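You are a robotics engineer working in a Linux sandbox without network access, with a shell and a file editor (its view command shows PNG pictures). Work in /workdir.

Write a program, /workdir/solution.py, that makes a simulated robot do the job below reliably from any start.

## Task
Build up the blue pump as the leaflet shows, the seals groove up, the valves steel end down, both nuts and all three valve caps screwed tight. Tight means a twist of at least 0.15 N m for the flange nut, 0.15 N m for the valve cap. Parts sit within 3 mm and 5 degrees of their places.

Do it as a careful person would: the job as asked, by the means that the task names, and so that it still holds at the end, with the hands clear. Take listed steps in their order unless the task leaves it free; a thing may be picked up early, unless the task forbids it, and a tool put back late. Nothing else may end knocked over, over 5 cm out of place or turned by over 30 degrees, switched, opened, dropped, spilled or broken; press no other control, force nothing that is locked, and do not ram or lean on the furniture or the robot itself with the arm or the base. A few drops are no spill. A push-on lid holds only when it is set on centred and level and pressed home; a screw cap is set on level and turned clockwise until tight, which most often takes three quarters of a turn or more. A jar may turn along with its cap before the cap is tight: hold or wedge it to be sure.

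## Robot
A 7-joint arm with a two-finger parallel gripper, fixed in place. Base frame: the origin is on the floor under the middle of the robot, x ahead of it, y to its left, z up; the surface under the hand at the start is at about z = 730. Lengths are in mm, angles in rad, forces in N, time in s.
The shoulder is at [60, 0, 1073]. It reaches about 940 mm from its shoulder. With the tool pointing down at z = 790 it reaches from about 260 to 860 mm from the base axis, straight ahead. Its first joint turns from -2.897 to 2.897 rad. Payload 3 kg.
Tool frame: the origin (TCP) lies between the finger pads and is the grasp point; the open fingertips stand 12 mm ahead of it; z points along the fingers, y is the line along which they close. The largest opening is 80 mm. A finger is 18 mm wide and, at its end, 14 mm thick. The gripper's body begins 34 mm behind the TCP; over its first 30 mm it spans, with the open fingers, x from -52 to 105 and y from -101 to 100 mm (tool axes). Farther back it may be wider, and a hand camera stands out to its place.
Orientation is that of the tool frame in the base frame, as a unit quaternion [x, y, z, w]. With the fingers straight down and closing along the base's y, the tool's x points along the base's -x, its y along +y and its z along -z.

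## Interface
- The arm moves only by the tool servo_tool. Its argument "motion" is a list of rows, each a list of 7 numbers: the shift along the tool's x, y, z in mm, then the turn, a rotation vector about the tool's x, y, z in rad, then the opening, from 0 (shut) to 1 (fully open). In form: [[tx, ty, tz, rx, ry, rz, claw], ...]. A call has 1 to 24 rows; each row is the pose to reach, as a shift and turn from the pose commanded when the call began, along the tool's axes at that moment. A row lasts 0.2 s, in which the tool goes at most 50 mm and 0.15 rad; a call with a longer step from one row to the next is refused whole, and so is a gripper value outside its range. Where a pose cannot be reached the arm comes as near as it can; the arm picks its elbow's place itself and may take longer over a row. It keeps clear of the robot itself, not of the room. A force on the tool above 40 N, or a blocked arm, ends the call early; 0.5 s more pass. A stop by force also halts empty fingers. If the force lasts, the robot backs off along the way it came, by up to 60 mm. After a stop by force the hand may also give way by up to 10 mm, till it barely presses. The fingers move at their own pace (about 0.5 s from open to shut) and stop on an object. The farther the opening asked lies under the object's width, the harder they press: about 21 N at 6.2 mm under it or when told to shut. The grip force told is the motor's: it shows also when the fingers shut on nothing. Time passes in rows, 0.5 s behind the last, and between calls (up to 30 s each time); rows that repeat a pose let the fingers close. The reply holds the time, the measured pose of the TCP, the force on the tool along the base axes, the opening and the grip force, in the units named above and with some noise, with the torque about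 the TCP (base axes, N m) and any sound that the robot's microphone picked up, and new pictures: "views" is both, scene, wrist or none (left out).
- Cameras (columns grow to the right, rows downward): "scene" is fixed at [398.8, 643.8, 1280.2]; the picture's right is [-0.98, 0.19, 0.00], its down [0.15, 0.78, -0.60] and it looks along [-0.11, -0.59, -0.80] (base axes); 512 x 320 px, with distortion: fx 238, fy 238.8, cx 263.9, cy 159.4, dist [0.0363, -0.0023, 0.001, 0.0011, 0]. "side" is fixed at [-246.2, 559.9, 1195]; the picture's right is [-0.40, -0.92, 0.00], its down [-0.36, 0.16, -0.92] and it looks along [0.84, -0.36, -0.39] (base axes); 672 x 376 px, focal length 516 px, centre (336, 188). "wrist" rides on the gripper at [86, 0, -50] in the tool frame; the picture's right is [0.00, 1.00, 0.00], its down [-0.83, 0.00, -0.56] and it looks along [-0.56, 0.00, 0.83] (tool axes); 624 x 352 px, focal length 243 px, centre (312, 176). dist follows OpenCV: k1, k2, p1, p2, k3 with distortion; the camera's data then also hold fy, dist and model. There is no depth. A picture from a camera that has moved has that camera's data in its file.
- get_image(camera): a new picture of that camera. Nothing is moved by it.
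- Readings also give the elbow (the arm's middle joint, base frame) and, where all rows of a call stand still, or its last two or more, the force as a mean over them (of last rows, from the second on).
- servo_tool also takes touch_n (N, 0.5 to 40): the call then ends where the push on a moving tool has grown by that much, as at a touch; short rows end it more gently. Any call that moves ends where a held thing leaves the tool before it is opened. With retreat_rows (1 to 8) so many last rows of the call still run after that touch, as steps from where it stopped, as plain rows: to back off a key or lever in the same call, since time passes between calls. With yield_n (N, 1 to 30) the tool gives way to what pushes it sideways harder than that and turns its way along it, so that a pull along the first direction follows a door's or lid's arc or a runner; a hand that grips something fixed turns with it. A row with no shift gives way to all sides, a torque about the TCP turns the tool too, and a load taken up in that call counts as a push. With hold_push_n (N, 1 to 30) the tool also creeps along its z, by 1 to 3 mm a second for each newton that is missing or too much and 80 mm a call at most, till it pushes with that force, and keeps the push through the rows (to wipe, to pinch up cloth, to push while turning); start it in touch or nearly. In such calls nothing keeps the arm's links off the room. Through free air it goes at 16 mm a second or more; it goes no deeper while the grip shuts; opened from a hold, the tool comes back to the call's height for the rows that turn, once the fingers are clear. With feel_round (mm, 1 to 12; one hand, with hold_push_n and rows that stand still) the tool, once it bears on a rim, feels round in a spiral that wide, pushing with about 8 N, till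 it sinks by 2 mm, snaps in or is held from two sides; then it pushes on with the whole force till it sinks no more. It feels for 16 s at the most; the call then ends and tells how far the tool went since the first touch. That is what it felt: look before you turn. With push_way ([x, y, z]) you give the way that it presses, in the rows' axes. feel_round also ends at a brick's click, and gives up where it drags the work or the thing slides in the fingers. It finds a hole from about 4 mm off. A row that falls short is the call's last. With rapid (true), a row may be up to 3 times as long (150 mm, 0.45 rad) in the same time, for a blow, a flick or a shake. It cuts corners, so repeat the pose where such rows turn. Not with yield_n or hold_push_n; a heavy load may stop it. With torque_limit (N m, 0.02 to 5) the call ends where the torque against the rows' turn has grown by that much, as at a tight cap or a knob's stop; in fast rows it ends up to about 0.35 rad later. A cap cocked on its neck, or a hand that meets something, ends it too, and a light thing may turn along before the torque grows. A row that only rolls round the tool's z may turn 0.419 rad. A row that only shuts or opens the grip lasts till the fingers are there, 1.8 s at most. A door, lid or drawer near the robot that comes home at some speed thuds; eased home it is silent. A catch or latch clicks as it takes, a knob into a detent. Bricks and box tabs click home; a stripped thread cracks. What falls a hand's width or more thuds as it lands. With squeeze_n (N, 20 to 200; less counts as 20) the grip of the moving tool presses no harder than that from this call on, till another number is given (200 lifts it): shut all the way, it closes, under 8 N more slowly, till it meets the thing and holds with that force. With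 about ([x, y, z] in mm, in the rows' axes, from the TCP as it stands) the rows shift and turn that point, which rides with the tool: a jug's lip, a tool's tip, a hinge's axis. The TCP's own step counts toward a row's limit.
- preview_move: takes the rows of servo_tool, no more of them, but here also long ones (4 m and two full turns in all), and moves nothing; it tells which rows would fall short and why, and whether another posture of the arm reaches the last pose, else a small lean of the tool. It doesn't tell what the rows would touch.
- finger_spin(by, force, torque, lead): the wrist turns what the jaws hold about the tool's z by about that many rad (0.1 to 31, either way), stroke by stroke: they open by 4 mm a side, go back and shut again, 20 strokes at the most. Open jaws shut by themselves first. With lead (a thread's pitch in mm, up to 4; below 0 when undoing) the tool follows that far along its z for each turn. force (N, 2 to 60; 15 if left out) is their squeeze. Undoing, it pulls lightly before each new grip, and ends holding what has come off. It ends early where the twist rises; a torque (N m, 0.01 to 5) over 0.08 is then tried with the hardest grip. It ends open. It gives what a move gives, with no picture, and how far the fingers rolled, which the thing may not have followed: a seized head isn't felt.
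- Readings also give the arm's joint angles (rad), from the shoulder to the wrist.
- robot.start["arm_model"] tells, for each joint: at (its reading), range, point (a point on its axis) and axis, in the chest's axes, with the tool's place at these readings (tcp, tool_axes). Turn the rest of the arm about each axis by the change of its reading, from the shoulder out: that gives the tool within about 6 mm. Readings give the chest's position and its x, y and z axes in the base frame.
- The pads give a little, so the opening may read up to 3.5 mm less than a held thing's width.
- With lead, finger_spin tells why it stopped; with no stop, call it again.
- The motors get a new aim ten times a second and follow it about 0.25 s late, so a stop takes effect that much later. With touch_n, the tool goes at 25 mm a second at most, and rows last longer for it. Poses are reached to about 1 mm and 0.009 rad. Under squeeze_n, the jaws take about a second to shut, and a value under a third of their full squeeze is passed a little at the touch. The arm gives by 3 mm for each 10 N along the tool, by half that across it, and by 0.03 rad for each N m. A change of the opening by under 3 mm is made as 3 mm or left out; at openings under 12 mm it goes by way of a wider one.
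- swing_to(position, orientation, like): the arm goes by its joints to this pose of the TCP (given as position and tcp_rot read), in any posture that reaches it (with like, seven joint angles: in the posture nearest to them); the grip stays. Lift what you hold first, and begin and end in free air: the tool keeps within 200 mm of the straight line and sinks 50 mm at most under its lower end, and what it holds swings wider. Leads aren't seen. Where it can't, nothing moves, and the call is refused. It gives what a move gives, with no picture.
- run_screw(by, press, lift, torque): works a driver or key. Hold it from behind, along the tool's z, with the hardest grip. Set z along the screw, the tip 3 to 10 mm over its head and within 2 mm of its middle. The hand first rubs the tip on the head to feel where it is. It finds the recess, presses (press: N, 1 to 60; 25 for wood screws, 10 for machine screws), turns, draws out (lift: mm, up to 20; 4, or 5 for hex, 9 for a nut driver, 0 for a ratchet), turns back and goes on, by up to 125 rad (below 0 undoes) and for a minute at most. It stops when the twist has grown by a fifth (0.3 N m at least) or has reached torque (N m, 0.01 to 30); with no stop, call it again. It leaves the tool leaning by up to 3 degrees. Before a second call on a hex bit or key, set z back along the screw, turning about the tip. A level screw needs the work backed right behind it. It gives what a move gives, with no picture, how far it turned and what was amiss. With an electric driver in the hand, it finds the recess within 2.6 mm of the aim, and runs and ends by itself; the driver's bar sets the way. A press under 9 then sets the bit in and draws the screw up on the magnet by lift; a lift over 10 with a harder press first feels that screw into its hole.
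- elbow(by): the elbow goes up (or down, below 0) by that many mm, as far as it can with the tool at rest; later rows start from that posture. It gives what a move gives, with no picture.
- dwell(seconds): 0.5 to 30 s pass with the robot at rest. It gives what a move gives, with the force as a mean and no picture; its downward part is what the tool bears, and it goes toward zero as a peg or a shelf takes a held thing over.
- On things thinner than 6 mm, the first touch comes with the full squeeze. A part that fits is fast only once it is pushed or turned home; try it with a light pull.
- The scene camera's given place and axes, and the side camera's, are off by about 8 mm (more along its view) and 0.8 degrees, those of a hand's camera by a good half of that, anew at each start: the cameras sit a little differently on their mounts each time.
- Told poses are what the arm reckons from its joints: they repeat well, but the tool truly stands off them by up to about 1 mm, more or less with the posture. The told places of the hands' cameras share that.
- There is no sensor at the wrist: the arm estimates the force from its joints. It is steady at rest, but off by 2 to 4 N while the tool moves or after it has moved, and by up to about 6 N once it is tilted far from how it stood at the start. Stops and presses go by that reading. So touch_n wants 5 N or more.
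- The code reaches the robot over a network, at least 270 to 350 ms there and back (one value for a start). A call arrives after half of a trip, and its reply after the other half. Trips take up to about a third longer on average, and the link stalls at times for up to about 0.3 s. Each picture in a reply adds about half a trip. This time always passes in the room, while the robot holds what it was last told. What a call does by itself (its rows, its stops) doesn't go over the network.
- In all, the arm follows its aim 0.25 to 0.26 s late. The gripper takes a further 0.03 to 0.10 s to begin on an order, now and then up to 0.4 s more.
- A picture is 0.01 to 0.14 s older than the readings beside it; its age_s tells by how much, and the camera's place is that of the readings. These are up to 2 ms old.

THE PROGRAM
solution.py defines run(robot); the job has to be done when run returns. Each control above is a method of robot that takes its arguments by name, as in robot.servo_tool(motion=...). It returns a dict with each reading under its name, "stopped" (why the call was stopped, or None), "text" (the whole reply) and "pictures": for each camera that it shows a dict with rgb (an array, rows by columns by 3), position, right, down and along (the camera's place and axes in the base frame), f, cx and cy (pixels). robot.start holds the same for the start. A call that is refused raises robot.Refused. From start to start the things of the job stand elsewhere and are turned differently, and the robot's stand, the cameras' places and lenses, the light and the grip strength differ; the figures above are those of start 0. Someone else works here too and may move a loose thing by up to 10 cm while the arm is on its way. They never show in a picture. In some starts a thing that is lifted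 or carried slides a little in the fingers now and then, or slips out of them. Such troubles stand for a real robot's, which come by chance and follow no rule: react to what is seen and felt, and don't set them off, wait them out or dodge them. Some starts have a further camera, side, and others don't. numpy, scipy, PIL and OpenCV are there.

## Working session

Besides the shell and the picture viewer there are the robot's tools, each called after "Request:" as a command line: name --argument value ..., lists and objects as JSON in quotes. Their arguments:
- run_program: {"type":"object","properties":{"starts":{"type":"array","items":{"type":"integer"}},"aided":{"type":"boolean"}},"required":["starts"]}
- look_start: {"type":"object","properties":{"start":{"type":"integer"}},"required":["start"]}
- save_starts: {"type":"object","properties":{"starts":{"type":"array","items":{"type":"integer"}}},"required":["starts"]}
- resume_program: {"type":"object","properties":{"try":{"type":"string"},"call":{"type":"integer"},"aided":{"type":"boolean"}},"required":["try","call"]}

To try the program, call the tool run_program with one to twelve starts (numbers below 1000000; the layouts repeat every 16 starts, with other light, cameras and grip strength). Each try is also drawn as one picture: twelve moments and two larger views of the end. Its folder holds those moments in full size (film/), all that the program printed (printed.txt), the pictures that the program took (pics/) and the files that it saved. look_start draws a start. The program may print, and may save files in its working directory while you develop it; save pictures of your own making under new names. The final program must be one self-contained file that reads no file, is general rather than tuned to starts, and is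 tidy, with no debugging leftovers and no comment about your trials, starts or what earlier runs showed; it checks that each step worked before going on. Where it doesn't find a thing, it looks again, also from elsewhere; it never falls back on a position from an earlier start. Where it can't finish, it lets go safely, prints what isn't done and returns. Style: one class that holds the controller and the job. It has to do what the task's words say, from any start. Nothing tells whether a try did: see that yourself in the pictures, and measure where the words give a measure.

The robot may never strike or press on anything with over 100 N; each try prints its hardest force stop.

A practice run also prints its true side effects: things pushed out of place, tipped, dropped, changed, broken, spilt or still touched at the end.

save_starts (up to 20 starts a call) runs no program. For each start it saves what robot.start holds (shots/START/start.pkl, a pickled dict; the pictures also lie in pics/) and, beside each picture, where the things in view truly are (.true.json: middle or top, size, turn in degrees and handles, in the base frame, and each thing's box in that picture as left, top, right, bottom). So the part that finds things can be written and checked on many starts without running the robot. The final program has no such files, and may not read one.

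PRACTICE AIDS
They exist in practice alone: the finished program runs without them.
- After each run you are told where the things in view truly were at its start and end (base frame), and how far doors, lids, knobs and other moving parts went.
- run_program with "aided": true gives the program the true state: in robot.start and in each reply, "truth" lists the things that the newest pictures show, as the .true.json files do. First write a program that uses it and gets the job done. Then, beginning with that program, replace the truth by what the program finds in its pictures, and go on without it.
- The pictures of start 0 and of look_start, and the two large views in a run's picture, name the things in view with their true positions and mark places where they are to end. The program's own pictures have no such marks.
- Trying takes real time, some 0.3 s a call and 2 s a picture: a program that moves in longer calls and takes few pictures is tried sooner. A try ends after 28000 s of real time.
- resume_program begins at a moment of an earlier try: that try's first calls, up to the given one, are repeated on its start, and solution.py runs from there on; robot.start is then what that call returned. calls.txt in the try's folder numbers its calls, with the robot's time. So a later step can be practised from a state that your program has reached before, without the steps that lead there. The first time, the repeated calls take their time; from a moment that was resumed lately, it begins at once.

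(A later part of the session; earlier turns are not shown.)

```bash
cd /workdir; cat src/f_job.py
```

```text
    # ------------------------------------------------------------- handling

    def outline(self):
        """Points on the hand and on what it holds."""
        points = hand_points(max(self.opening, self.width))
        if not self.held:
            return points
        x, y = (107, 30) if self.held.kind.big else (18, 18)
        return np.vstack([points, sheet((-x, x), (-y, y), (-8, self.held.height), 18)])

    def stations(self, position, yaw, lean):
        """The way from above the hand to above a pose, at travelling height: straight, or by way of the pump
        where that is tight."""
        z = TRAVEL + 25 * bool(self.held and self.held.kind.big)
        start = at_height(self.position, max(z, self.position[2])), self.yaw, self.lean
        end = at_height(position, max(z, position[2])), self.unwrap(yaw, position), lean
        room, points = self.grown(self.height_map(), 14), self.outline()
        if all(self.headroom(room, *pose, points) > 0 and stretch(*pose) > REACH[0]
               for pose in self.line(start, end, 20)):
            return start, end
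        hub = self.on_bench(-50, 0, z + 10)
        turns = [(hub, bearing(hub) + np.clip(way - bearing(hub), -1.8, 3.3), LEVEL) for way in (start[1], end[1])]
        return start, *turns, end

    def rise_to(self, z):
        if self.position[2] < z - 3:
            self.to_height(z, 30)

    def cross(self, position, yaw, lean):
        """Moves to above a pose at travelling height. Tells whether it got there."""
        start, *others = self.stations(position, yaw, lean)
        self.rise_to(start[0][2])
        for station in others:
            self.go(*station)
        return not self.stopped

    def carry(self, position, yaw, lean):
        """Takes the held thing to above a pose, no higher than it takes to clear what stands on the way, or any
        loose thing that may have been put there. Tells whether it got there."""
        stations, points = self.stations(position, yaw, lean), self.outline()
        poses = [(stations[0][0], self.axes)]
        for start, end in zip(stations, stations[1:]):
            poses += self.line(start, end, 30)
        tallest = max([UNKNOWN.height] + [thing.kind.height for thing in self.things])
        room, needs = np.maximum(self.grown(self.height_map(), 18), tallest), []
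        for place, axes in poses:
            low = place - max(0, self.headroom(room, place, axes, points) - 8) * UP
            at_ease = stretch(low, axes) < REACH[1] and not wrist_overbend(low, axes)
            needs.append(low[2] if at_ease else place[2])
        needs[0], needs[-1] = max(needs[0], self.position[2]), max(needs[-1], position[2])
        rows_apart = abs(np.arange(len(poses))[:, None] - np.arange(len(poses)))
        heights = np.max(np.array(needs) - 25 * np.maximum(rows_apart - 1, 0), 1)
        DBG('   carry', len(_L.calls), len(stations), np.round(heights).astype(int))
        self.rise_to(heights[0])
        return self.follow([(at_height(place, z), axes) for (place, axes), z in zip(poses[1:], heights[1:])])

    def straighten(self):
        """Swings the arm back into its plain posture, high above the bench. The swing begins with the upper arm
        upright, where it moves the hand least. If no swing is allowed, the work goes on in the posture as it is."""
        way = bearing(self.pump)
        orientation = Rotation.from_matrix(tool_axes(way + 0.79)).as_quat().tolist()
        DBG('straighten', len(_L.calls), np.array(self.joints))
        self.cross(at_height(SHOULDER + 515 * heading(way), 1000), way + 0.79, LEVEL)
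        for out, z, shoulder in ((515, 950, 0.1), (440, 1000, -0.2), (540, 960, 0.15), (470, 950, -0.1)):
            with contextlib.suppress(self.robot.Refused):
                self.note(self.robot.swing_to(position=at_height(SHOULDER + out * heading(way), z).tolist(),
                                              orientation=orientation, like=[way, shoulder, 0, 2.3, 0, 0.8, -0.79]))
            DBG('   ->', np.array(self.joints), self.position, self.stopped[:60], self.width)
            if abs(self.joints[2]) < 0.5 and abs(self.joints[4]) < 1:
                return

    def travel(self, position, yaw, lean=LEVEL):
        """Rises, crosses over and comes down to the pose. Tells whether it got there. The arm is straightened on
        the way where its elbow has wandered aside or its wrist has flipped over."""
        if abs(self.joints[2]) > (1.6 if self.held else 0.9) or abs(self.joints[4]) > 2.4:
            self.straighten()
        above = False
        for _ in range(8 if self.held else 0):
            above = self.carry(position, yaw, lean)
            if not ('left the tool' in self.stopped and self.presses_on(self.held.kind)):
                break
        if not (above or self.cross(position, yaw, lean)):
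            self.straighten()
            self.cross(position, yaw, lean)
        if self.position[2] > position[2] + 2 and math.dist(self.position[:2], position[:2]) < 20:
            self.go(position, yaw, lean, 25)
        DBG('   travel', self.position - position, self.stopped[:60], np.array(self.joints))
        return math.dist(self.position, position) < 6

    def survey(self, views=()):
        """Looks over the whole bench, from other places each time, and lists what lies on it."""
        self.travel(self.on_bench(-50, 0, 930), self.back)
        self.opening = 0.0
        views, shift = list(views), (0, 35, -35)[self.surveys % 3]
        self.surveys += 1
        for across, turned, pitch, way in ((-130, 0, 0.3, 1), (-10, 0, 0.3, -1),
                                           (-40, math.pi, 0.3, 1), (80, math.pi, 0.45, -1)):
            if across == -40:
                self.go(self.on_bench(0, -60, 930), self.back + math.pi / 2)
            for along in (-150, 20, 190)[::way]:
                views.append(self.look_from(self.on_bench(across, along + shift, 930), self.back + turned, pitch))
        self.read_bench(views)
        strangers = [thing for thing in self.things if not thing.kind.grip_width]
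        strangers.sort(key=lambda thing: sum(math.dist(thing.place, place) < 10 for place in self.passed_over))
        for thing in strangers[:4]:
            if any(self.lacking(kind) > 0 for kind in SMALL):
                self.inspect(thing)

    def inspect(self, thing):
        """Looks at an unknown thing from near by, from four sides, and lists it as a part if it is one that lacks."""
        views = []
        for way in self.back + np.arange(-1, 3) * math.pi / 2:
            pose = self.viewpoint(thing.place, way)
            if pose:
                self.opening = pose.opening
                self.travel(pose.position, pose.yaw, pose.lean)
                views.append(self.snap())
                self.uncover(views[-1])
        part = views and self.recognise(views, thing.place)
        DBG('inspect', len(_L.calls), thing.place[:2], len(views), part and (part.kind.name, round(part.kind.tilt, 2), part.place[:2], round(part.yaw, 2), round(part.score, 2)), part and TR(part.kind, part.place))
        if part and self.lacking(part.kind.upright) > 0 and not any(
                other.kind.grip_width and math.dist(other.place, part.place) < 10 for other in self.things):
            thing.kind, thing.place, thing.yaw = part.kind, part.place, part.yaw
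        else:
            self.passed_over.append(thing.place)

    def refind(self, thing):
        """Takes a close look at a thing and corrects its place. Tells whether it is still there."""
        views = [self.snap()]
        if thing.kind.big:
            edges, least = ((lying_edges, 0.3) if thing.kind is LYING_HEAD else
                            (head_edges if thing.kind is HEAD else flipped_edges, 0.42))
            pose, share = self.fit(views, edges, [*thing.place, 0, 0, thing.yaw], [4, 4, 0, 0, 0, 0.04],
                                   (9, 6, 4, 3, 2))
            place, yaw, there = pose[:3], pose[5], share > least
            DBG('  refind head', (place - thing.place)[:2], 'str 1 share', share, TR(thing.kind, place), 'est', place[:2])
        else:
            place, yaw, strength, share = self.pin(views, thing.kind, thing.place, 5)
            there = strength > 0.47 and share > 0.3
            DBG('  refind', thing.kind.name, (place - thing.place)[:2], 'str', strength, 'share', share, TR(thing.kind, place), 'est', place[:2])
        if there:
            thing.place, thing.yaw = place, yaw
        return there

    def shut_on(self, kind):
        """Closes the jaws: softly on a seal, which has to stay round, and step by step on the heavy head.
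        Tells whether they hold such a part."""
        soft = kind.name == SEAL.name
        gaps = (4, 0, 0) if soft else (6, 2.5, -1, -80) if kind.big else (6, -80)
        for _ in range(3):
            for gap in gaps:
                self.opening = max(0, kind.grip_width + gap)
                self.stay(5 if soft else 2)
            went_wrong = self.width <= kind.grip_width - 0.25 if soft else self.stopped
            if not went_wrong:
                break
            DBG('  regrip', self.width, self.stopped[:60])
        return self.holds(kind)

    def presses_on(self, kind):
        """Whether the jaws press on something. The soft grip on a seal reads unsteadily, so it is read again."""
        if kind.name != SEAL.name:
            return self.width > 3 and self.squeeze > 10
        for _ in range(5):
            if self.squeeze > 0.35:
                return True
            self.stay(1)
        return False

    def holds(self, kind):
        """Whether the jaws hold such a part the way they should."""
        return self.presses_on(kind) and -2 < self.width - kind.grip_width < 5

    def still_held(self):
        """Whether the part is still in the jaws, even if it has turned in them."""
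        if self.held and not self.presses_on(self.held.kind):
            self.held = None
        return bool(self.held)

    def pick(self, thing, grip):
        """Takes a thing off the bench. Tells whether it is in the jaws."""
        kind, rise = thing.kind, grip.position - thing.place
        DBG('pick', len(_L.calls), kind.name, thing.place[:2], 'yaw', grip.yaw, grip.lean, grip.worth)
        self.opening = grip.opening
        if self.travel(grip.position + 50 * UP, grip.yaw, grip.lean) and (kind.tilt or self.refind(thing)):
            self.settle(thing.place + rise + 50 * UP, grip.yaw, grip.lean)
            self.to_height(BENCH + kind.height + 22, 12, touch_n=10)
            for _ in range(2):
                if self.go(thing.place + rise, grip.yaw, grip.lean, 3, touch_n=8):
                    break
            DBG('  down', self.position - thing.place - rise, self.stopped[:50])
            if self.position[2] < grip.position[2] + 2.5:
                self.settle(thing.place + rise, grip.yaw, grip.lean)
                if self.shut_on(kind):
                    DBG('  shut', self.position - thing.place - rise, self.width, self.squeeze, self.stopped[:50])
                    self.things = [other for other in self.things if other is not thing]
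                    turned = thing.yaw - self.yaw
                    if kind.tilt:    # the jaws square a fallen part up
                        turned = math.pi * round(turned / math.pi)
                    self.held = SimpleNamespace(kind=kind, height=self.position[2] - BENCH, grip=grip, turned=turned,
                                                offset=(self.position - thing.place) @ heading(self.yaw))
                    DBG(INHAND(self, 'shut'))
                    self.to_height(self.position[2] + 15, 5)
                    return self.still_held()
                DBG('  MISSED', self.width, self.squeeze)
                self.jaws(grip.opening)
        self.failed.append(grip)
        if not kind.big:
            thing.kind = UNKNOWN
        return False

    def let_go(self):
        """Opens the jaws a little and draws them up, clear of the part."""
        self.jaws(self.held.kind.grip_width + 13)
        self.held = None
        self.to_height(self.position[2] + 32, 6)

    def set_aside(self, becomes=None):
        """Stands the held thing on a free spot. Tells whether it stayed in the jaws till there."""
        for _ in range(4):
            pose, thing = self.free_spot(self.held, becomes or self.held.kind)
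            DBG('aside', len(_L.calls), thing.place, pose.yaw, pose.worth)
            if self.travel(pose.position + 35 * UP, pose.yaw, pose.lean):
                break
            self.failed.append(pose)
        else:
            raise RuntimeError(f'no spot for the {self.held.kind.name} could be reached')
        self.settle(pose.position + 35 * UP, pose.yaw, pose.lean)
        DBG(INHAND(self, 'aside'))
        if not self.still_held():
            return False
        self.to_height(pose.position[2] + 8, 7, touch_n=10)
        self.lower(pose.position[2] - (0.5 if thing.kind is SEAL else 1.5))
        thing.place = at_height(self.position - self.held.offset * heading(self.yaw), BENCH)
        self.let_go()
        self.things.append(thing)
        return True

    def turn_over(self):
        """Pitches the hand the other way and puts the fallen part down, which settles a quarter turn further."""
        held, angle = self.held, TURNING[0] - TURNING[1]
        kind, pitch = held.kind, sum(TURNING) - held.grip.lean[1]
        touching = (middle_height(kind.upright, kind.tilt - angle) + (held.height - kind.middle) * math.cos(angle)
                    + kind.shift * math.sin(angle))
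        held.height, held.turned = max(touching, kind.grip_height) + 1.5, math.pi * (pitch > 0)
        held.grip = SimpleNamespace(**{**vars(held.grip), 'lean': pitched(pitch)})
        if self.set_aside(kind.then):
            self.things[-1].kind = UNKNOWN

    def draw_clear(self, head):
        """Draws the head a little away from the pump. Tells whether there was room for that."""
        pose = self.plan_draw(head)
        DBG('draw', head.place, head.yaw, pose)
        if not pose:
            return False
        self.rise_to(TRAVEL)
        self.opening = pose.opening
        if not self.travel(pose.position + 40 * UP, pose.yaw, pose.lean):
            return False
        self.settle(pose.position + 40 * UP, pose.yaw, pose.lean)
        self.lower(pose.position[2])
        self.go(self.position + pose.stroke, pose.yaw, pose.lean, 4, touch_n=20)
        return True

    def stand_up(self):
        """Rolls the head, held lying, onto the rim of its foot and pushes it on till it drops upright.
        Tells whether there was room for that."""
        pose = self.tipping_pose(self.held)
        DBG('tipping', len(_L.calls), pose)
        if not (pose and self.travel(pose.position + 20 * UP, pose.yaw, pose.lean)):
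            return False
        self.settle(pose.position + 20 * UP, pose.yaw, pose.lean)
        DBG(INHAND(self, 'tipping'))
        if self.still_held():
            self.lower(pose.position[2] - 3, 6)
            self.jaws(pose.opening)
            self.go(self.position - 38 * heading(pose.yaw + self.held.turned) + 7 * UP, pose.yaw, 0.6 * pose.lean, 2)
        self.held = None
        return True

    def fetch(self, kind):
        """Gets a part of this kind into the upright hand."""
        looks = 0
        for _ in range(24):
            thing, grip = self.next_pick(kind)
            head = next((other for other in self.things if other.kind.big), None)
            cramped = not (grip and grip.worth) or thing.kind is LYING_HEAD and grip.lean.any() and looks < 3
            if not (head and cramped and self.draw_clear(head)) and thing and self.pick(thing, grip):
                if thing.kind is kind and self.serves(grip, kind):
                    return
                if thing.kind.tilt and self.serves(grip, thing.kind):
                    self.turn_over()
                elif not (thing.kind.big and thing.kind is not HEAD and self.stand_up()) and self.set_aside():
                    continue
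            looks += 1
            if looks > 10:
                break
            self.survey()
        raise RuntimeError(f'no {kind.name} could be picked up')

    # ------------------------------------------------------------------ job

    def over(self, along, z):
        """The pose of the hand over a place on the pump."""
        return self.on_bench(0, along, z), self.back + math.pi / 2

    def aim(self, along, z, shift=(0, 0)):
        """Brings the held part over its place."""
        position, yaw = self.over(along, z)
        self.settle(position + self.axes[:, :2] @ np.subtract(shift, (self.held.offset, 0)), yaw, tolerance=0.3)

    def slip_on(self, step, along):
        """Takes a seal over the rim in one short stroke, since the soft grip cannot feel its way."""
        z = step.rim + self.held.height + 1.2
        self.to_height(z + 1, 5)
        self.aim(along, z)
        self.to_height(self.position[2] - 5, 6)
        self.lower(step.release + self.held.height)

    def feel_in(self, step, along):
        """Lowers the held part into its place, trying a little to the side where it meets the rim.
        Tells whether it went in."""
        rim, release = step.rim + self.held.height, step.release + self.held.height
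        self.to_height(rim + 5, 4, touch_n=8)
        for shift in SEARCH:
            self.aim(along, self.position[2], shift)
            self.lower(release)
            if self.position[2] < rim - 3.5:
                break
            DBG('  RIM', shift, self.position[2] - self.held.height)
            self.to_height(self.position[2] + 3.5, 3.5)
        else:
            return False
        if not step.kind.flats and self.position[2] > release + 4.5:
            self.lower(release, 14)
        return self.position[2] < release + 8 and self.holds(step.kind)

    def spin(self, by, torque):
        """Turns the hexagon between the jaws, following its thread. Tells how far it sank."""
        reply = self.note(self.robot.finger_spin(by=float(by), force=40, torque=float(torque),
                                                 lead=math.copysign(THREAD_PITCH, by)))
        self.opening = self.width
        DBG('   spin', by, torque, self.position, reply.get('fingers rolled'), self.stopped[:70], self.width)
        return reply.get('fingers rolled', 0) * THREAD_PITCH / (2 * math.pi)

    def screw(self, step, along, foot):
        """Turns a nut or cap, whose foot is at this height, in strokes that stay across the pump, where the open
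        fingers miss its neighbours. Tells whether it took the twist. Weak jaws slip round at the thread's end,
        so less is asked of them from there on."""
        across = self.over(along, 0)[1]
        DBG('  set', foot)
        for _ in range(36):
            if self.squeeze < 5:
                place = self.on_bench(0, along, max(foot, step.seat) + step.kind.grip_height)
                yaw = self.yaw + FLAT * math.floor((across - self.yaw) / FLAT + 1.25)
                self.go(place, yaw, step=5)
                self.settle(place, yaw)
            foot -= self.spin(max(FLAT, self.yaw - across + FLAT), np.interp(step.seat - foot, (2, 5), TIGHT))
            if self.stopped:
                break
        tight = 'twist' in self.stopped
        DBG('  screwed', _, foot, tight, self.stopped[:60])
        self.jaws(step.kind.grip_width + 13)
        return tight

    def put_on(self, step, along):
        """Takes the held part to its place and leaves it there, unless it does not go in.
        Tells whether it was screwed tight."""
        held = self.held
        arrived = self.travel(*self.over(along, step.rim + held.height + 25))
        DBG(INHAND(self, 'hover', 1))
        if not (arrived and self.holds(held.kind)):
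            return False
        if held.kind is SEAL:
            self.slip_on(step, along)
        elif not self.feel_in(step, along):
            self.to_height(step.rim + held.height + 25, 4)
            return False
        if not held.kind.flats:
            self.let_go()
            return False
        self.held = None
        if math.dist(self.position, self.over(along, self.position[2])[0]) > 1:
            self.jaws(held.kind.grip_width + 10)
        return self.screw(step, along, self.position[2] - held.height)

    def seen_home(self, step, along):
        self.opening = step.kind.grip_width + 13
        self.go(*self.over(along, max(self.position[2], step.seat + 75)), step=15)
        strength = self.pin([self.snap()], step.kind, self.on_bench(0, along, step.seat), 1)[2]
        DBG('  seen', strength)
        return strength > 0.3

    def press(self, step, along, push):
        """Presses on the part with the fingertips. Tells how far its top stands above where it belongs;
        None if they meet nothing."""
        home = step.seat + step.kind.height + FINGERTIP
        lowest = max(home - 4.5, step.release + step.kind.grip_height - 1)
        self.to_height(max(self.position[2], step.rim + step.kind.height + FINGERTIP + 6), 8)
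        self.opening = step.probe
        self.go(*self.over(along, self.position[2]))
        self.stay(2)
        self.settle(*self.over(along, self.position[2]))
        self.lower(lowest + 8, push)
        self.lower(lowest, push, 1, max(1, home + 0.5 - lowest))
        proud = self.position[2] - home if self.position[2] > lowest + 1.3 else None
        DBG('  press', proud)
        self.to_height(self.position[2] + 10, 5)
        return proud

    def take_back(self, step, proud):
        """Lifts a part off that stands on its place but is not home."""
        kind = step.kind
        self.jaws(kind.grip_width + 16)
        self.lower(step.seat + proud + kind.grip_height)
        height = self.position[2] - step.seat - proud
        if kind.flats:
            self.spin(-31, 3 * TIGHT[0])
        if self.shut_on(kind):
            self.held = SimpleNamespace(kind=kind, height=height, turned=math.pi / 2, offset=0.0,
                                        grip=SimpleNamespace(lean=LEVEL, opening=kind.grip_width + 13))
            for _ in range(2):
                if self.to_height(step.rim + height + 25, 3, touch_n=25):
                    return
        self.held = None
        self.jaws(kind.grip_width + 13)

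    def bring_home(self, step, along, tight):
        """Tells whether a part is home on this place. Presses or screws it on where it is not yet, and takes it
        back where that does not help."""
        kind = step.kind
        falls_home = kind is DOWEL or kind is RETAINER
        for attempt in range(3):
            if falls_home and self.seen_home(step, along):
                return True
            proud = self.press(step, along, step.push + 5 * bool(attempt))
            if proud is None:
                return falls_home and self.seen_home(step, along)
            if proud < SEATED and (tight or not kind.flats):
                return True
            if kind.flats and attempt < 2:
                self.jaws(kind.grip_width + 13)
                tight = self.screw(step, along, step.seat + proud)
        self.take_back(step, proud)
        return False

    def install(self, step, along):
        """Fits one part; starts over with it where that goes wrong."""
        for _ in range(6):
            self.fetch(step.kind)
            tight = self.put_on(step, along)
            if not self.still_held() and self.bring_home(step, along, tight):
                return
            DBG('FAILED', step.kind.name, along, len(_L.calls))
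            if not (self.held and self.set_aside()):
                self.survey()
        raise RuntimeError(f'a {step.kind.name} could not be fitted')

    def build(self):
        views = self.find_pump()[1:7]
        self.learn_mat(views)
        self.bench = self.grid(self.pump, 350, 440, 2.0)
        self.fixed = np.zeros(self.bench.shape, np.float32)
        self.survey(views)
        while self.to_do:
            step, along = self.to_do[0]
            self.install(step, along)
            self.head_on |= step.kind is HEAD
            self.to_do.pop(0)
            DBG(FITTED(self, step.kind, along))

    def withdraw(self):
        """Puts down what the jaws still hold and takes the hand clear of the work."""
        if self.still_held():
            try:
                self.set_aside()
            except RuntimeError:
                self.travel(self.held.grip.position + 30 * UP, self.held.grip.yaw, self.held.grip.lean)
                self.lower(BENCH + self.held.height)
                self.let_go()
        self.to_height(max(self.position[2], TRAVEL + 60), 20)

    def run(self):
        try:
            self.build()
        except (RuntimeError, ValueError, self.robot.Refused) as trouble:
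            left = [f'{self.missing(step.kind)} x {step.kind.name}' for step in STEPS if self.missing(step.kind)]
            print(f'Stopped, since {trouble}. Not fitted: {", ".join(left)}.')
        self.withdraw()


def run(robot):
    PumpBuilder(robot).run()
```

```bash
cd /workdir; cat src/b_arm.py; sed -n 1,140p src/a_head.py
```

```text
class PumpBuilder:
    """Moves the arm, reads the pictures and does the job."""

    def __init__(self, robot):
        self.robot = robot
        self.note(robot.start)
        self.opening = self.width
        self.mount = np.zeros(7)     # the hand camera's error: shift, turn, focal length
        self.pump = None             # middle of the pump's foot
        self.back = None             # direction from the bench's front to its back
        self.mat = None              # colour of the mat
        self.bench = None            # grid over the bench, for the three maps that follow
        self.tape = None             # where the yellow lines run
        self.bare = None             # where nothing big stands on the mat
        self.fixed = None            # how tall the big things are
        self.things = []             # the loose things on the bench
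        self.surveys = 0
        self.passed_over = []        # places at which a thing was taken for no part, once for each time
        self.failed = []             # grips that did not work
        self.to_do = [(step, along) for step in STEPS for along in step.places]
        self.held = None
        self.head_on = False

    # ------------------------------------------------------------------ arm

    def note(self, reply):
        """Keeps the readings of a reply. Yaw is unwrapped to the range that the last joint allows."""
        self.stopped = reply.get('stopped') or ('out of reach' if 'out of reach' in reply.get('text', '') else '')
        self.position = np.array(reply['position'], float)
        self.axes = Rotation.from_quat(reply['tcp_rot']).as_matrix()
        self.width = reply['gripper_width']
        self.squeeze = reply['grasp_force']
        self.joints = reply['joint angles']
        pointing = self.axes[:, 2]
        tip = np.cross(-UP, pointing)
        tip *= math.acos(np.clip(-pointing[2], -1, 1)) / max(np.linalg.norm(tip), 1e-9)
        looking = -(turn(-tip) @ self.axes)[:, 0]
        self.yaw = self.unwrap(math.atan2(looking[1], looking[0]), self.position)
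        self.lean = tip @ turn(self.yaw * UP)
        return reply

    @staticmethod
    def unwrap(yaw, position):
        middle = bearing(position) + 0.79
        return middle + wrap(yaw - middle)

    def rows(self, poses, origin):
        """Poses in the base frame as rows of a call that begins at the pose `origin`."""
        position, axes = origin
        return [[*map(float, axes.T @ (p - position)), *map(float, Rotation.from_matrix(axes.T @ r).as_rotvec()),
                 float(np.clip(self.opening / 80, 0, 1))] for p, r in poses]

    def follow(self, poses, **options):
        """Runs through the poses. Tells whether it got to the last one without a stop."""
        origin = self.position, self.axes
        for first in range(0, len(poses), 20):
            chunk = poses[first:first + 20]
            self.note(self.robot.servo_tool(motion=self.rows(chunk, origin), views='none', **options))
            if self.stopped:
                return False
            origin = chunk[-1]
        return True

    @staticmethod
    def line(start, end, step):
        """Poses between two stations, each given as position, yaw and lean. The lean does not swing round with the
        yaw, since that may flip the wrist over."""
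        (p0, yaw0, lean0), (p1, yaw1, lean1) = start, end
        tip0, tip1 = turn(yaw0 * UP) @ lean0, turn(yaw1 * UP) @ lean1
        swing = abs(yaw1 - yaw0) + np.linalg.norm(tip1 - tip0)
        count = max(1, math.ceil(np.linalg.norm(p1 - p0) / step), math.ceil(swing / 0.135))
        return [(p0 + (p1 - p0) * t, turn(tip0 + (tip1 - tip0) * t) @ tool_axes(yaw0 + (yaw1 - yaw0) * t))
                for t in np.arange(1, count + 1) / count]

    def go(self, position, yaw, lean=LEVEL, step=45.0, **options):
        """A straight move. It carries on where the robot stops it for a grip that has gone slack, or for a
        posture out of which the arm is still working its way."""
        end = np.array(position, float), self.unwrap(yaw, position), lean
        for _ in range(12):
            before = self.position
            self.follow(self.line((self.position, self.yaw, self.lean), end, step), **options)
            working_free = 'reach' in self.stopped and math.dist(before, self.position) > 4
            if not (working_free or 'left the tool' in self.stopped):
                break
        return not self.stopped

    def to_height(self, z, step, **options):
        return self.go(at_height(self.position, z), self.yaw, self.lean, step, **options)

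    def lower(self, z, push=7, step=2, give=1.0):
        """Goes down to this height, or onto what is in the way. A touch counts once it repeats. Without one, the
        hand pushes on till the arm has given way by no more than `give`."""
        for _ in range(6):
            before = self.position[2]
            self.to_height(z, step, touch_n=push)
            DBG('   lower', self.position[2] - z, bool(self.stopped), _L.calls[-1][2]['wrist_force'])
            if not z + (1 if self.stopped else give) < self.position[2] < before - 1:
                return

    def settle(self, position, yaw, lean=LEVEL, tolerance=0.45):
        """Works off the small error that a move leaves."""
        axes = tool_axes(yaw, lean)
        for _ in range(5):
            off = position - self.position
            twist = Rotation.from_matrix(axes @ self.axes.T).as_rotvec()
            if np.linalg.norm(off[:2]) < tolerance and abs(off[2]) < 0.8 and np.linalg.norm(twist) < 0.009:
                return
            gain = min(0.7, 30 / np.linalg.norm(off), 0.1 / max(np.linalg.norm(twist), 1e-9))
            self.follow([(self.position + gain * off, turn(gain * twist) @ self.axes)])

    def stay(self, rows):
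        self.follow([(self.position, self.axes)] * rows)

    def jaws(self, opening):
        self.opening = opening
        self.stay(3)

"""Builds up the blue triplex pump: dowels, retainers, seals, head, nuts, valves and caps."""
import contextlib
import math
from types import SimpleNamespace

import cv2
import numpy as np
from scipy.spatial.transform import Rotation

# Lengths in mm, angles in rad. Heights are in the base frame.
BENCH = 730.0
PLATE = BENCH + 64               # the pump's face, which carries the plungers and the studs
PLUNGER_TOP = PLATE + 28
STUD_TOP = PLATE + 63
HEAD_HEIGHT = 49.0
HEAD_TOP = PLATE + HEAD_HEIGHT
VALVE_FOOT = 5.5                 # how high the valve's steel end reaches
PLUNGERS = (-50.0, 0.0, 50.0)    # places along the pump, from its middle
STUDS = (-92.0, 92.0)
TRAVEL = STUD_TOP + 48           # the TCP's height on the way, clear of the studs
FINGERTIP = 12.0                 # how far the fingertips stand ahead of the TCP
SHOULDER = np.array([60.0, 0.0, 1073.0])
REACH = (220, 703)               # between which distances from the shoulder the wrist moves freely
UP = np.array([0.0, 0.0, 1.0])
LEVEL = np.zeros(3)
MOUNT_SLACK = np.array([8, 8, 12, 0.015, 0.015, 0.015, 0.004])    # how far the hand camera's data may be off


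def kind_of_part(name, rings, bore, flats, grip, looks):
    """`rings` gives radius and height from the foot to the top. `grip` gives the TCP's height above the foot and
    the opening that the jaws read when they hold it. `looks` gives, against the mat, the ranges of the lightness
    and the warmth of its rim and of the lightness of its middle."""
    kind = SimpleNamespace(name=name, rings=rings, radius=rings[0][0], height=rings[-1][1], bore=bore, flats=flats,
                           grip_height=grip[0], grip_width=grip[1], looks=np.array(looks), big=name == 'head', tilt=0.0)
    kind.upright, kind.middle = kind, kind.height / 2
    return kind


DOWEL = kind_of_part('dowel', ((7.5, 0), (7.5, 12)), 5.3, 0, (14, 14), ((-0.7, 0.4), (-0.1, 0.4), (-3, -0.5)))
RETAINER = kind_of_part('retainer', ((16, 0), (16, 10)), 9.3, 0, (14, 31), ((-0.3, 2), (0.2, 2), (-3, -0.2)))
SEAL = kind_of_part('seal', ((14, 0), (14, 8)), 9.25, 0, (13.5, 26), ((-3, -0.7), (-0.1, 0.4), (-3, -0.2)))
NUT = kind_of_part('nut', ((12, 0), (12, 2.5), (9, 14)), 5, 17, (17, 16.2), ((-0.2, 0.7), (-0.1, 0.2), (-3, -0.5)))
VALVE = kind_of_part('valve', ((8, 0), (7.9, 24)), 0, 0, (27, 14.6), ((0.55, 2), (0.15, 0.55), (0.5, 2)))
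CAP = kind_of_part('cap', ((13, 0), (13, 19)), 0, 24, (20, 23.2), ((-0.3, 2), (0.6, 2), (-0.3, 2)))
HEAD = kind_of_part('head', ((27, 0), (27, HEAD_HEIGHT)), 0, 0, (41, 47.2), ())
LYING_HEAD = kind_of_part('head', HEAD.rings, 0, 0, (45, 49.3), ())
FLIPPED_HEAD = kind_of_part('head', HEAD.rings, 0, 0, (41, 39.2), ())
JET = kind_of_part('stray jet', ((7, 0), (9, 7), (9, 13), (6, 20)), 0, 0, (0, 0), ((-0.3, 2), (0.6, 2), (-0.5, 2)))
UNKNOWN = kind_of_part('unknown thing', ((17, 0), (17, 26)), 0, 0, (0, 0), ())


def middle_height(kind, tilt):
    """How high the middle of a part is when it touches the bench at this tilt."""
    return max(radius * math.sin(tilt) - (z - kind.height / 2) * math.cos(tilt) for radius, z in kind.rings)


def fallen(upright, *states):
    """The ways in which a part may lie after a fall, each given as tilt and grip width. A quarter turn takes each
    to the one before, its `then`. The yaw of a fallen thing is where its top points. The jaws take it `shift` off
    its middle, so that it hangs low after the turn and does not drop."""
    kinds = [upright]
    for degrees, width in states:
        tilt = math.radians(degrees)
        middle = middle_height(upright, tilt)
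        kinds.append(SimpleNamespace(
            name=upright.name, upright=upright, tilt=tilt, then=kinds[-1], middle=middle,
            radius=math.hypot(upright.radius, upright.height / 2 * math.sin(tilt)),
            height=middle + middle_height(upright, math.pi - tilt), flats=0, big=False, grip_height=16.3,
            grip_width=width, shift=3.5 * (degrees == 180)))
    return kinds[1:]


FALLEN = (*fallen(DOWEL, (90, 14)), *fallen(RETAINER, (90, 31)), *fallen(SEAL, (90, 26), (180, 26)),
          *fallen(NUT, (108, 20.5), (180, 20.5)), *fallen(VALVE, (90, 14.6), (180, 14.6)),
          *fallen(CAP, (90, 23.2), (180, 23.2)))
SMALL = (DOWEL, RETAINER, SEAL, NUT, VALVE, CAP)
TURNING = (0.9, -0.5)            # the pitches of the hand between which a fallen part is turned

# The drums of a part, each as radius, lower and upper end; and its bores at the foot and at the top.
SHAPES = {'dowel': ([(7.5, 0, 12)], (5.3, 5.3)),
          'retainer': ([(16, 0, 10)], (9.3, 9.3)),
          'seal': ([(14, 0, 8)], (9.25, 9.25)),
          'nut': ([(12, 0, 2.2), (8.5, 3, 13.5)], (5, 5)),
          'valve': ([(8, 0, VALVE_FOOT), (7.9, VALVE_FOOT, 24)], (3.8, 0)),
          'cap': ([(10, 0, 4.5), (13, 4.5, 7), (12, 7, 18.5)], (8.3, 0))}

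# What tells the ends of a part apart: the tone (lightness or warmth) that is higher on one ring than on another,
# by how much at least, and the two rings, each as radius and height.
MARKS = {'seal': (0, 0.2, (10, 8), (11.5, 8)), 'valve': (2, 0.0, (7.9, 21.5), (8, 2.7))}


def leaflet_step(kind, places, rim, release, seat, probe=0.0, push=8):
    """The part's foot meets `rim` where it is off its place, is let go at `release` and ends at `seat`.
    The fingertips, `probe` apart, then press on its top with the force `push`."""
    return SimpleNamespace(kind=kind, places=places, rim=rim, release=release, seat=seat, probe=probe, push=push)


STEPS = (leaflet_step(DOWEL, STUDS, STUD_TOP, PLATE + 22, PLATE, 12),
         leaflet_step(RETAINER, PLUNGERS, PLUNGER_TOP, PLATE + 10, PLATE, 20.5),
         leaflet_step(SEAL, PLUNGERS, PLUNGER_TOP, PLATE + 13, PLATE + RETAINER.height, 20.5, 13),
         leaflet_step(HEAD, (0.0,), STUD_TOP, PLATE, PLATE, 28, 15),
         leaflet_step(NUT, STUDS, STUD_TOP, STUD_TOP - 9, HEAD_TOP, 12),
         leaflet_step(VALVE, PLUNGERS, HEAD_TOP - 7, HEAD_TOP - 13, HEAD_TOP - 16),
         leaflet_step(CAP, PLUNGERS, HEAD_TOP + 8, HEAD_TOP - 4, HEAD_TOP - 4.5))
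TIPPING = 0.75                   # the roll at which the head nearly balances on the rim of its foot
THREAD_PITCH = 1.5
FLAT = math.pi / 3               # from one flat of a hexagon to the next
TIGHT = (0.3, 0.18)              # the twist that is asked for, and the least that will do, in N m
SEATED = 2.2                     # how high a part that is home may feel
SEARCH = ((0, 0), (-1.2, 0), (1.2, 0), (0, 1), (0, -1), (-1.2, 1), (1.2, 1), (-1.2, -1), (1.2, -1),
          (-2.5, 0), (2.5, 0), (-3.8, 0), (3.8, 0))    # where a part is tried, along the tool's x and y


def turn(vector):
    return Rotation.from_rotvec(vector).as_matrix()


def heading(angle):
    return np.array([math.cos(angle), math.sin(angle), 0.0])


def bearing(position):
    """The direction in which the arm points to reach a place."""
    return math.atan2(position[1] - SHOULDER[1], position[0] - SHOULDER[0])


def wrap(angle):
    return (angle + math.pi) % (2 * math.pi) - math.pi


def at_height(position, z):
    return np.array([position[0], position[1], z], float)


def ramp(value, low, high):
    return np.clip((value - low) / (high - low), 0, 1)


def blur(image, sigma):
    """A wide Gaussian blur, worked out at a quarter of the size."""
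```

```bash
cd /workdir; cut -c1-190 runs/065_start152/out.txt | grep -vE '^\s+(carry|travel)' | sed -n 1,400p | grep -nE "pick|press|FITTED|fitted|FAILED|MISSED|RIM|!!|hover|shut|Stopped" | sed -n 1,120p
```

```text
8:pick 59 dowel [378.56 599.67] yaw 1.05 [0. 0. 0.] 12
11:  shut [ 0.15 -0.07  0.  ] 14.1 36.8 
12:  inhand shut w 14.1 f 36.8
13:  !! 69 [379.0, 600.3, 812.5] 0.0 stopped in row 3: the held thing left the tool; the commanded pose is 
14:  inhand hover w 0.0 f 28.7
18:  press None
20:FAILED dowel -92.0 83
29:pick 181 dowel [472.95 530.89] yaw 1.22 [0.  0.2 0. ] 11.5
32:  shut [0.09 0.22 0.15] 14.1 37.3 
33:  inhand shut w 14.1 f 37.3
38:pick 206 dowel [532.1  181.08] yaw 1.13 [0. 0. 0.] 12
41:  shut [ 0.34 -0.18 -0.3 ] 14.2 37.0 
42:  inhand shut w 14.2 f 37.0
43:  inhand hover w 14.2 f 37.5
52:pick 271 dowel [341.77 529.24] yaw 2.53 [0.08 0.2  0.  ] 11.5
55:  !! 278 [341.5, 529.3, 748.0] 14.0 stopped in row 1: the force on the tool passed its limit at 40 N (the 
57:  shut [0.09 0.07 0.91] 14.0 36.5 
58:  inhand shut w 14.0 f 36.5
64:pick 291 dowel [532.31 181.63] yaw 1.13 [0. 0. 0.] 12
67:  shut [-0.09 -0.22  0.4 ] 14.1 37.1 
68:  inhand shut w 14.1 f 37.1
69:  inhand hover w 14.1 f 36.8
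72:pick 317 retainer [108.08 492.98] yaw 2.27 [0. 0. 0.] 12
75:  shut [ 0.02  0.13 -0.4 ] 31.0 36.8 
76:  inhand shut w 31.0 f 36.8
77:  inhand hover w 30.6 f 36.6
80:pick 341 retainer [176.83 463.33] yaw 2.09 [0. 0. 0.] 12
83:  shut [-0.03  0.12 -0.1 ] 31.0 37.3 
84:  inhand shut w 31.0 f 37.3
85:  inhand hover w 31.0 f 37.0
88:pick 363 retainer [295.39 557.14] yaw 1.66 [0. 0. 0.] 12
91:  shut [-0.37 -0.19 -0.1 ] 31.0 36.8 
92:  inhand shut w 31.0 f 36.8
93:  inhand hover w 31.0 f 37.2
96:pick 387 seal [279.79 241.61] yaw 0.96 [0. 0. 0.] 12
99:  shut [-0.1   0.05 -0.3 ] 26.3 1.7 
100:  inhand shut w 26.3 f 1.7
101:  inhand hover w 26.3 f 1.4
102:  !! 410 [469.9, 370.7, 822.6] 26.3 stopped in row 6: the held thing left the tool; the commanded pose is 
107:  press -1.2
108:pick 421 seal [540.86 491.54] yaw 0.87 [0.  0.1 0. ] 10
111:  !! 429 [540.2, 493.4, 743.8] 25.0 stopped in row 3: the held thing left the tool; the commanded pose is 
113:  shut [-0.28  0.49 -0.54] 26.3 1.1 
114:  inhand shut w 26.3 f 1.1
117:  !! 436 [479.9, 476.8, 843.5] 26.0 stopped in row 3: the held thing left the tool; the commanded pose is 
124:pick 494 seal [519.72 488.85] yaw 1.13 [0.  0.2 0. ] 11.5
127:  shut [-0.08  0.23 -0.15] 26.4 1.1 
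128:  inhand shut w 26.4 f 1.1
133:pick 514 seal [193.24 393.4 ] yaw 2.62 [0. 0. 0.] 12
136:  !! 523 [192.5, 393.0, 743.4] 25.6 stopped in row 2: the held thing left the tool; the commanded pose is 
137:  shut [-0.02 -0.31  0.  ] 25.9 1.5 
138:  inhand shut w 25.9 f 1.5
139:  inhand hover w 25.9 f 1.0
148:  press 4.3
152:  press -0.1
153:pick 556 seal [412.57 539.49] yaw 0.61 [0.  0.2 0. ] 8.5
156:  !! 568 [412.9, 540.0, 744.8] 26.5 stopped in row 3: the held thing left the tool; the commanded pose is 
157:  shut [ 0.32 -0.27 -0.15] 26.2 1.3 
158:  inhand shut w 26.2 f 1.3
163:pick 579 seal [192.99 393.14] yaw 2.62 [0. 0. 0.] 12
166:  !! 587 [191.7, 393.0, 743.7] 26.4 stopped in row 5: the held thing left the tool; the commanded pose is 
167:  shut [-0.17 -0.04  0.2 ] 26.4 2.1 
168:  inhand shut w 26.4 f 2.1
169:  inhand hover w 26.3 f 1.3
175:  press -1.1
176:pick 615 head [315.93 344.89] yaw 1.99 [0 0 0] 12
179:  shut [0.17 0.21 0.5 ] 47.3 36.7 
180:  inhand shut w 47.3 f 36.7
181:  inhand hover w 47.3 f 36.1
187:FAILED head 0.0 647
193:pick 659 head [296.98 371.61] yaw 2.36 [0 0 0] 10
196:  shut [ 0.34 -0.01 -0.2 ] 47.3 36.2 
197:  inhand shut w 47.3 f 36.2
198:  inhand hover w 47.3 f 36.5
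203:FAILED head 0.0 687
209:pick 695 head [297.82 371.38] yaw 2.35 [0 0 0] 10
212:  shut [-0.05  0.13  0.2 ] 47.3 35.9 
213:  inhand shut w 47.3 f 35.9
214:  inhand hover w 47.3 f 35.7
218:FAILED head 0.0 725
224:pick 735 head [297.29 371.21] yaw 2.36 [0 0 0] 10
227:  shut [-0.15 -0.13  0.6 ] 47.3 36.1 
228:  inhand shut w 47.3 f 36.1
229:  inhand hover w 47.3 f 36.2
234:FAILED head 0.0 759
240:pick 767 head [297.31 371.09] yaw 2.36 [0 0 0] 10
243:  shut [ 0.2  -0.19  0.5 ] 47.3 36.0 
244:  inhand shut w 47.3 f 36.0
245:  inhand hover w 47.3 f 35.8
249:FAILED head 0.0 789
255:pick 798 head [297.7 371.3] yaw 2.36 [0 0 0] 10
258:  shut [ 0.06  0.09 -0.4 ] 47.3 36.6 
259:  inhand shut w 47.3 f 36.6
260:  inhand hover w 47.3 f 35.7
264:FAILED head 0.0 819
```

```bash
cd /workdir; cut -c1-200 runs/065_start152/out.txt | sed -n '/^pick 387/,/^pick 659/p'
```

```text
pick 387 seal [279.79 241.61] yaw 0.96 [0. 0. 0.] 12
   travel [-0.19 -0.51  0.7 ]  [ 1.23  0.14 -0.29  2.91  0.39  0.11 -0.41]
  refind seal [-0.29 -0.06] str 0.77 share 0.91 None est [279.5  241.55]
  down [-0.1   0.15 -0.2 ] 
  shut [-0.1   0.05 -0.3 ] 26.3 1.7 
  inhand shut w 26.3 f 1.7
   carry 400 2 [905 905 905 880 855 837 837 837 849 859 884 884]
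   travel [ 0.12 -0.19 -0.4 ]  [ 1.26  0.4  -0.51  2.21  0.34  0.6  -1.85]
  inhand hover w 26.3 f 1.4
  !! 410 [469.9, 370.7, 822.6] 26.3 stopped in row 6: the held thing left the tool; the commanded pose is 
   lower 0.9 False [2.0, 1.8, 2.7]
   lower 0.0 False [1.0, -0.6, 1.0]
   lower 4.3 True [0.2, -1.0, 3.8]
   lower 3.3 False [-0.6, -2.3, 9.9]
  press -1.2
pick 421 seal [540.86 491.54] yaw 0.87 [0.  0.1 0. ] 10
   travel [0.64 0.86 1.16]  [ 1.26  0.96 -0.6   1.48  0.59  0.99 -0.38]
  refind seal [-0.38  1.36] str 0.75 share 0.88 None est [540.48 492.91]
  down [-0.18  0.39  0.26] 
  !! 429 [540.2, 493.4, 743.8] 25.0 stopped in row 3: the held thing left the tool; the commanded pose is 
  regrip 25.0 
  shut [-0.28  0.49 -0.54] 26.3 1.1 
  inhand shut w 26.3 f 1.1
spots [0]
aside 435 [192.82 393.7  730.  ] 2.7 12
   carry 435 2 [803 810 835 848 873 886 886 886 886 886 873 848 837 834 809 803]
  !! 436 [479.9, 476.8, 843.5] 26.0 stopped in row 3: the held thing left the tool; the commanded pose is 
   travel [-0.52 -0.6   0.3 ]  [ 1.68  0.34 -0.36  2.63  0.1   0.21 -1.46]
  inhand aside w 26.0 f 0.1
   travel [-0.37  1.04  1.3 ]  [ 1.6   0.11 -0.76  2.37  0.11  0.7  -0.03]
head merits [0.62, 0.41, 0.4, 0.4, 0.4, 0.4, 0.39, 0.39]
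head merits [0.34, 0.2, 0.18, 0.17, 0.15, 0.15, 0.15, 0.14]
head [315.93 344.89 730.     0.     0.     0.42] [0.83, 0.83, 0.17, 0.19, 0.2, 0.21, 0.18, 0.23, 0.38, 0.3]
things val(455,194) cap(677,310) sea(413,539) cap(418,162) val(411,253) nut(548,262) val(580,370) nut(579,441) cap(456,285)1.6 hea(316,345) unk(520,488) str(166,590)1.5 str(219,643)1.5 unk(391,761)1.4
   travel [ 0.47 -0.9  -0.5 ]  [ 1.52  1.   -0.84  1.65  0.9   0.92  1.11]
   travel [1.07 0.2  0.6 ]  [ 1.23  1.06 -0.59  1.31  0.55  1.25 -0.24]
   travel [-0.03 -0.7  -0.4 ]  [ 1.15  0.79 -0.38  1.7   0.4   0.73 -1.77]
   travel [-0.03 -0.8  -0.1 ]  [ 0.92  0.75 -0.09  1.92  0.2   0.19 -3.25]
inspect 494 [520.03 487.8 ] 4 ('seal', 0.0, array([519.72, 488.85]), np.float64(0.0), np.float64(0.74)) None
pick 494 seal [519.72 488.85] yaw 1.13 [0.  0.2 0. ] 11.5
   travel [ 0.58 -0.15  0.35]  [ 1.31  0.97 -0.62  1.48  0.52  1.07 -0.57]
  refind seal [0.06 0.32] str 0.75 share 0.93 None est [519.78 489.17]
  down [-0.08  0.13 -0.35] 
  shut [-0.08  0.23 -0.15] 26.4 1.1 
  inhand shut w 26.4 f 1.1
spots [0]
aside 506 [192.82 393.7  730.  ] 2.53 12
   carry 506 2 [810 835 859 884 888 888 888 888 888 863 840 836 811 805]
   travel [ 0.08  0.1  -0.3 ]  [ 1.86  0.37 -0.52  2.6  -0.03  0.3  -1.14]
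  inhand aside w 26.4 f 0.9
   lower 0.0 False [1.9, 0.7, 1.7]
pick 514 seal [193.24 393.4 ] yaw 2.62 [0. 0. 0.] 12
   travel [-0.24 -0.5  -0.8 ]  [ 1.92  0.33 -0.54  2.62  0.62  0.29 -1.83]
  refind seal [-0.73 -0.09] str 0.8 share 0.66 None est [192.52 393.31]
  down [-0.12 -0.21 -0.1 ] 
  !! 523 [192.5, 393.0, 743.4] 25.6 stopped in row 2: the held thing left the tool; the commanded pose is 
  shut [-0.02 -0.31  0.  ] 25.9 1.5 
  inhand shut w 25.9 f 1.5
   carry 526 2 [801 812 837 837 837 838 850 850 860 860]
   travel [-0.36  0.02 -0.5 ]  [ 1.58  0.47 -0.74  2.19  0.52  0.66 -1.89]
  inhand hover w 25.9 f 1.0
   lower 6.9 True [0.6, -1.0, 1.9]
   lower 2.5 False [-1.0, -2.1, 5.8]
   lower -0.9 False [-0.8, -3.0, 3.5]
   lower 7.9 True [2.8, -0.1, 0.4]
   lower 3.6 False [1.4, 0.3, 8.3]
   lower 2.0 False [0.6, -1.1, 14.4]
   lower 1.3 False [-0.2, -2.2, 17.7]
   lower 8.8 True [-2.5, -2.7, 4.8]
  press 4.3
   lower 2.0 False [-2.4, -3.3, 6.5]
   lower 1.1 False [-2.2, -3.4, 8.6]
   lower 4.4 False [-4.4, -8.2, 19.3]
  press -0.1
pick 556 seal [412.57 539.49] yaw 0.61 [0.  0.2 0. ] 8.5
   travel [0.13 0.11 0.25]  [ 1.59  0.96 -0.76  1.6   0.78  1.11 -0.07]
  refind seal [0.02 0.78] str 0.77 share 0.81 None est [412.58 540.27]
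  down [ 1.02 -0.77  0.45] 
  !! 568 [412.9, 540.0, 744.8] 26.5 stopped in row 3: the held thing left the tool; the commanded pose is 
  shut [ 0.32 -0.27 -0.15] 26.2 1.3 
  inhand shut w 26.2 f 1.3
spots [0]
aside 571 [192.82 393.7  730.  ] 2.53 12
   carry 571 2 [833 858 883 886 886 886 886 886 884 859 840 839 838 836 811 807 805 805]
   travel [ 0.38  0.4  -0.3 ]  [ 2.04  0.42 -0.64  2.59  0.22  0.31 -1.32]
  inhand aside w 26.2 f 1.3
   lower 0.5 False [0.3, -1.0, 1.6]
pick 579 seal [192.99 393.14] yaw 2.62 [0. 0. 0.] 12
   travel [ 0.61 -0.04 -0.4 ]  [ 2.08  0.37 -0.68  2.6   0.78  0.33 -1.94]
  refind seal [-1.12 -0.1 ] str 0.81 share 0.75 None est [191.87 393.04]
  down [-0.17  0.06  0.2 ] 
  !! 587 [191.7, 393.0, 743.7] 26.4 stopped in row 5: the held thing left the tool; the commanded pose is 
  shut [-0.17 -0.04  0.2 ] 26.4 2.1 
  inhand shut w 26.4 f 2.1
   carry 590 2 [807 812 837 837 858 883 885 885 885]
   travel [ 0.96 -0.17  0.2 ]  [ 1.78  0.54 -0.86  2.17  0.65  0.7  -1.88]
  inhand hover w 26.3 f 1.3
   lower 7.5 True [0.1, 0.8, 0.3]
   lower 1.4 False [-1.1, 0.5, 4.7]
   lower 0.6 False [0.4, 0.1, 4.9]
   lower 0.0 False [0.8, 0.1, 1.1]
   lower 3.4 False [-0.5, -2.3, 11.4]
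  press -1.1
pick 615 head [315.93 344.89] yaw 1.99 [0 0 0] 12
   travel [0.57 0.21 0.3 ]  [ 2.    0.38 -0.94  2.57  0.76  0.45 -1.6 ]
  refind head [-0.4   0.01] str 1 share 0.76 None est [315.53 344.89]
  down [-0.03  0.51 -0.2 ] 
  shut [0.17 0.21 0.5 ] 47.3 36.7 
  inhand shut w 47.3 f 36.7
   carry 636 2 [862 887 912 913 924 924]
   travel [ 0.44  0.92 -0.6 ]  [ 1.84  0.43 -1.04  2.17  0.51  0.81 -1.88]
  inhand hover w 47.3 f 36.1
   lower 24.9 True [1.4, 1.4, -5.8]
   lower 24.4 True [0.9, 1.0, -5.0]
   lower 20.8 True [1.9, 2.3, -5.5]
   lower 18.3 True [3.9, 3.9, -5.7]
   lower 18.4 True [3.2, 3.3, -6.0]
FAILED head 0.0 647
spots [0]
aside 647 [297.44 370.97 730.  ] 2.36 10
   carry 647 2 [923 923 913 913 888 863]
   travel [ 0.96  0.73 -0.7 ]  [ 1.87  0.4  -0.75  2.54  0.73  0.4  -1.87]
  inhand aside w 47.3 f 35.9
   lower 1.7 False [-0.2, -0.5, -1.4]
   lower 1.8 True [-0.6, -0.2, -4.8]
pick 659 head [296.98 371.61] yaw 2.36 [0 0 0] 10
```

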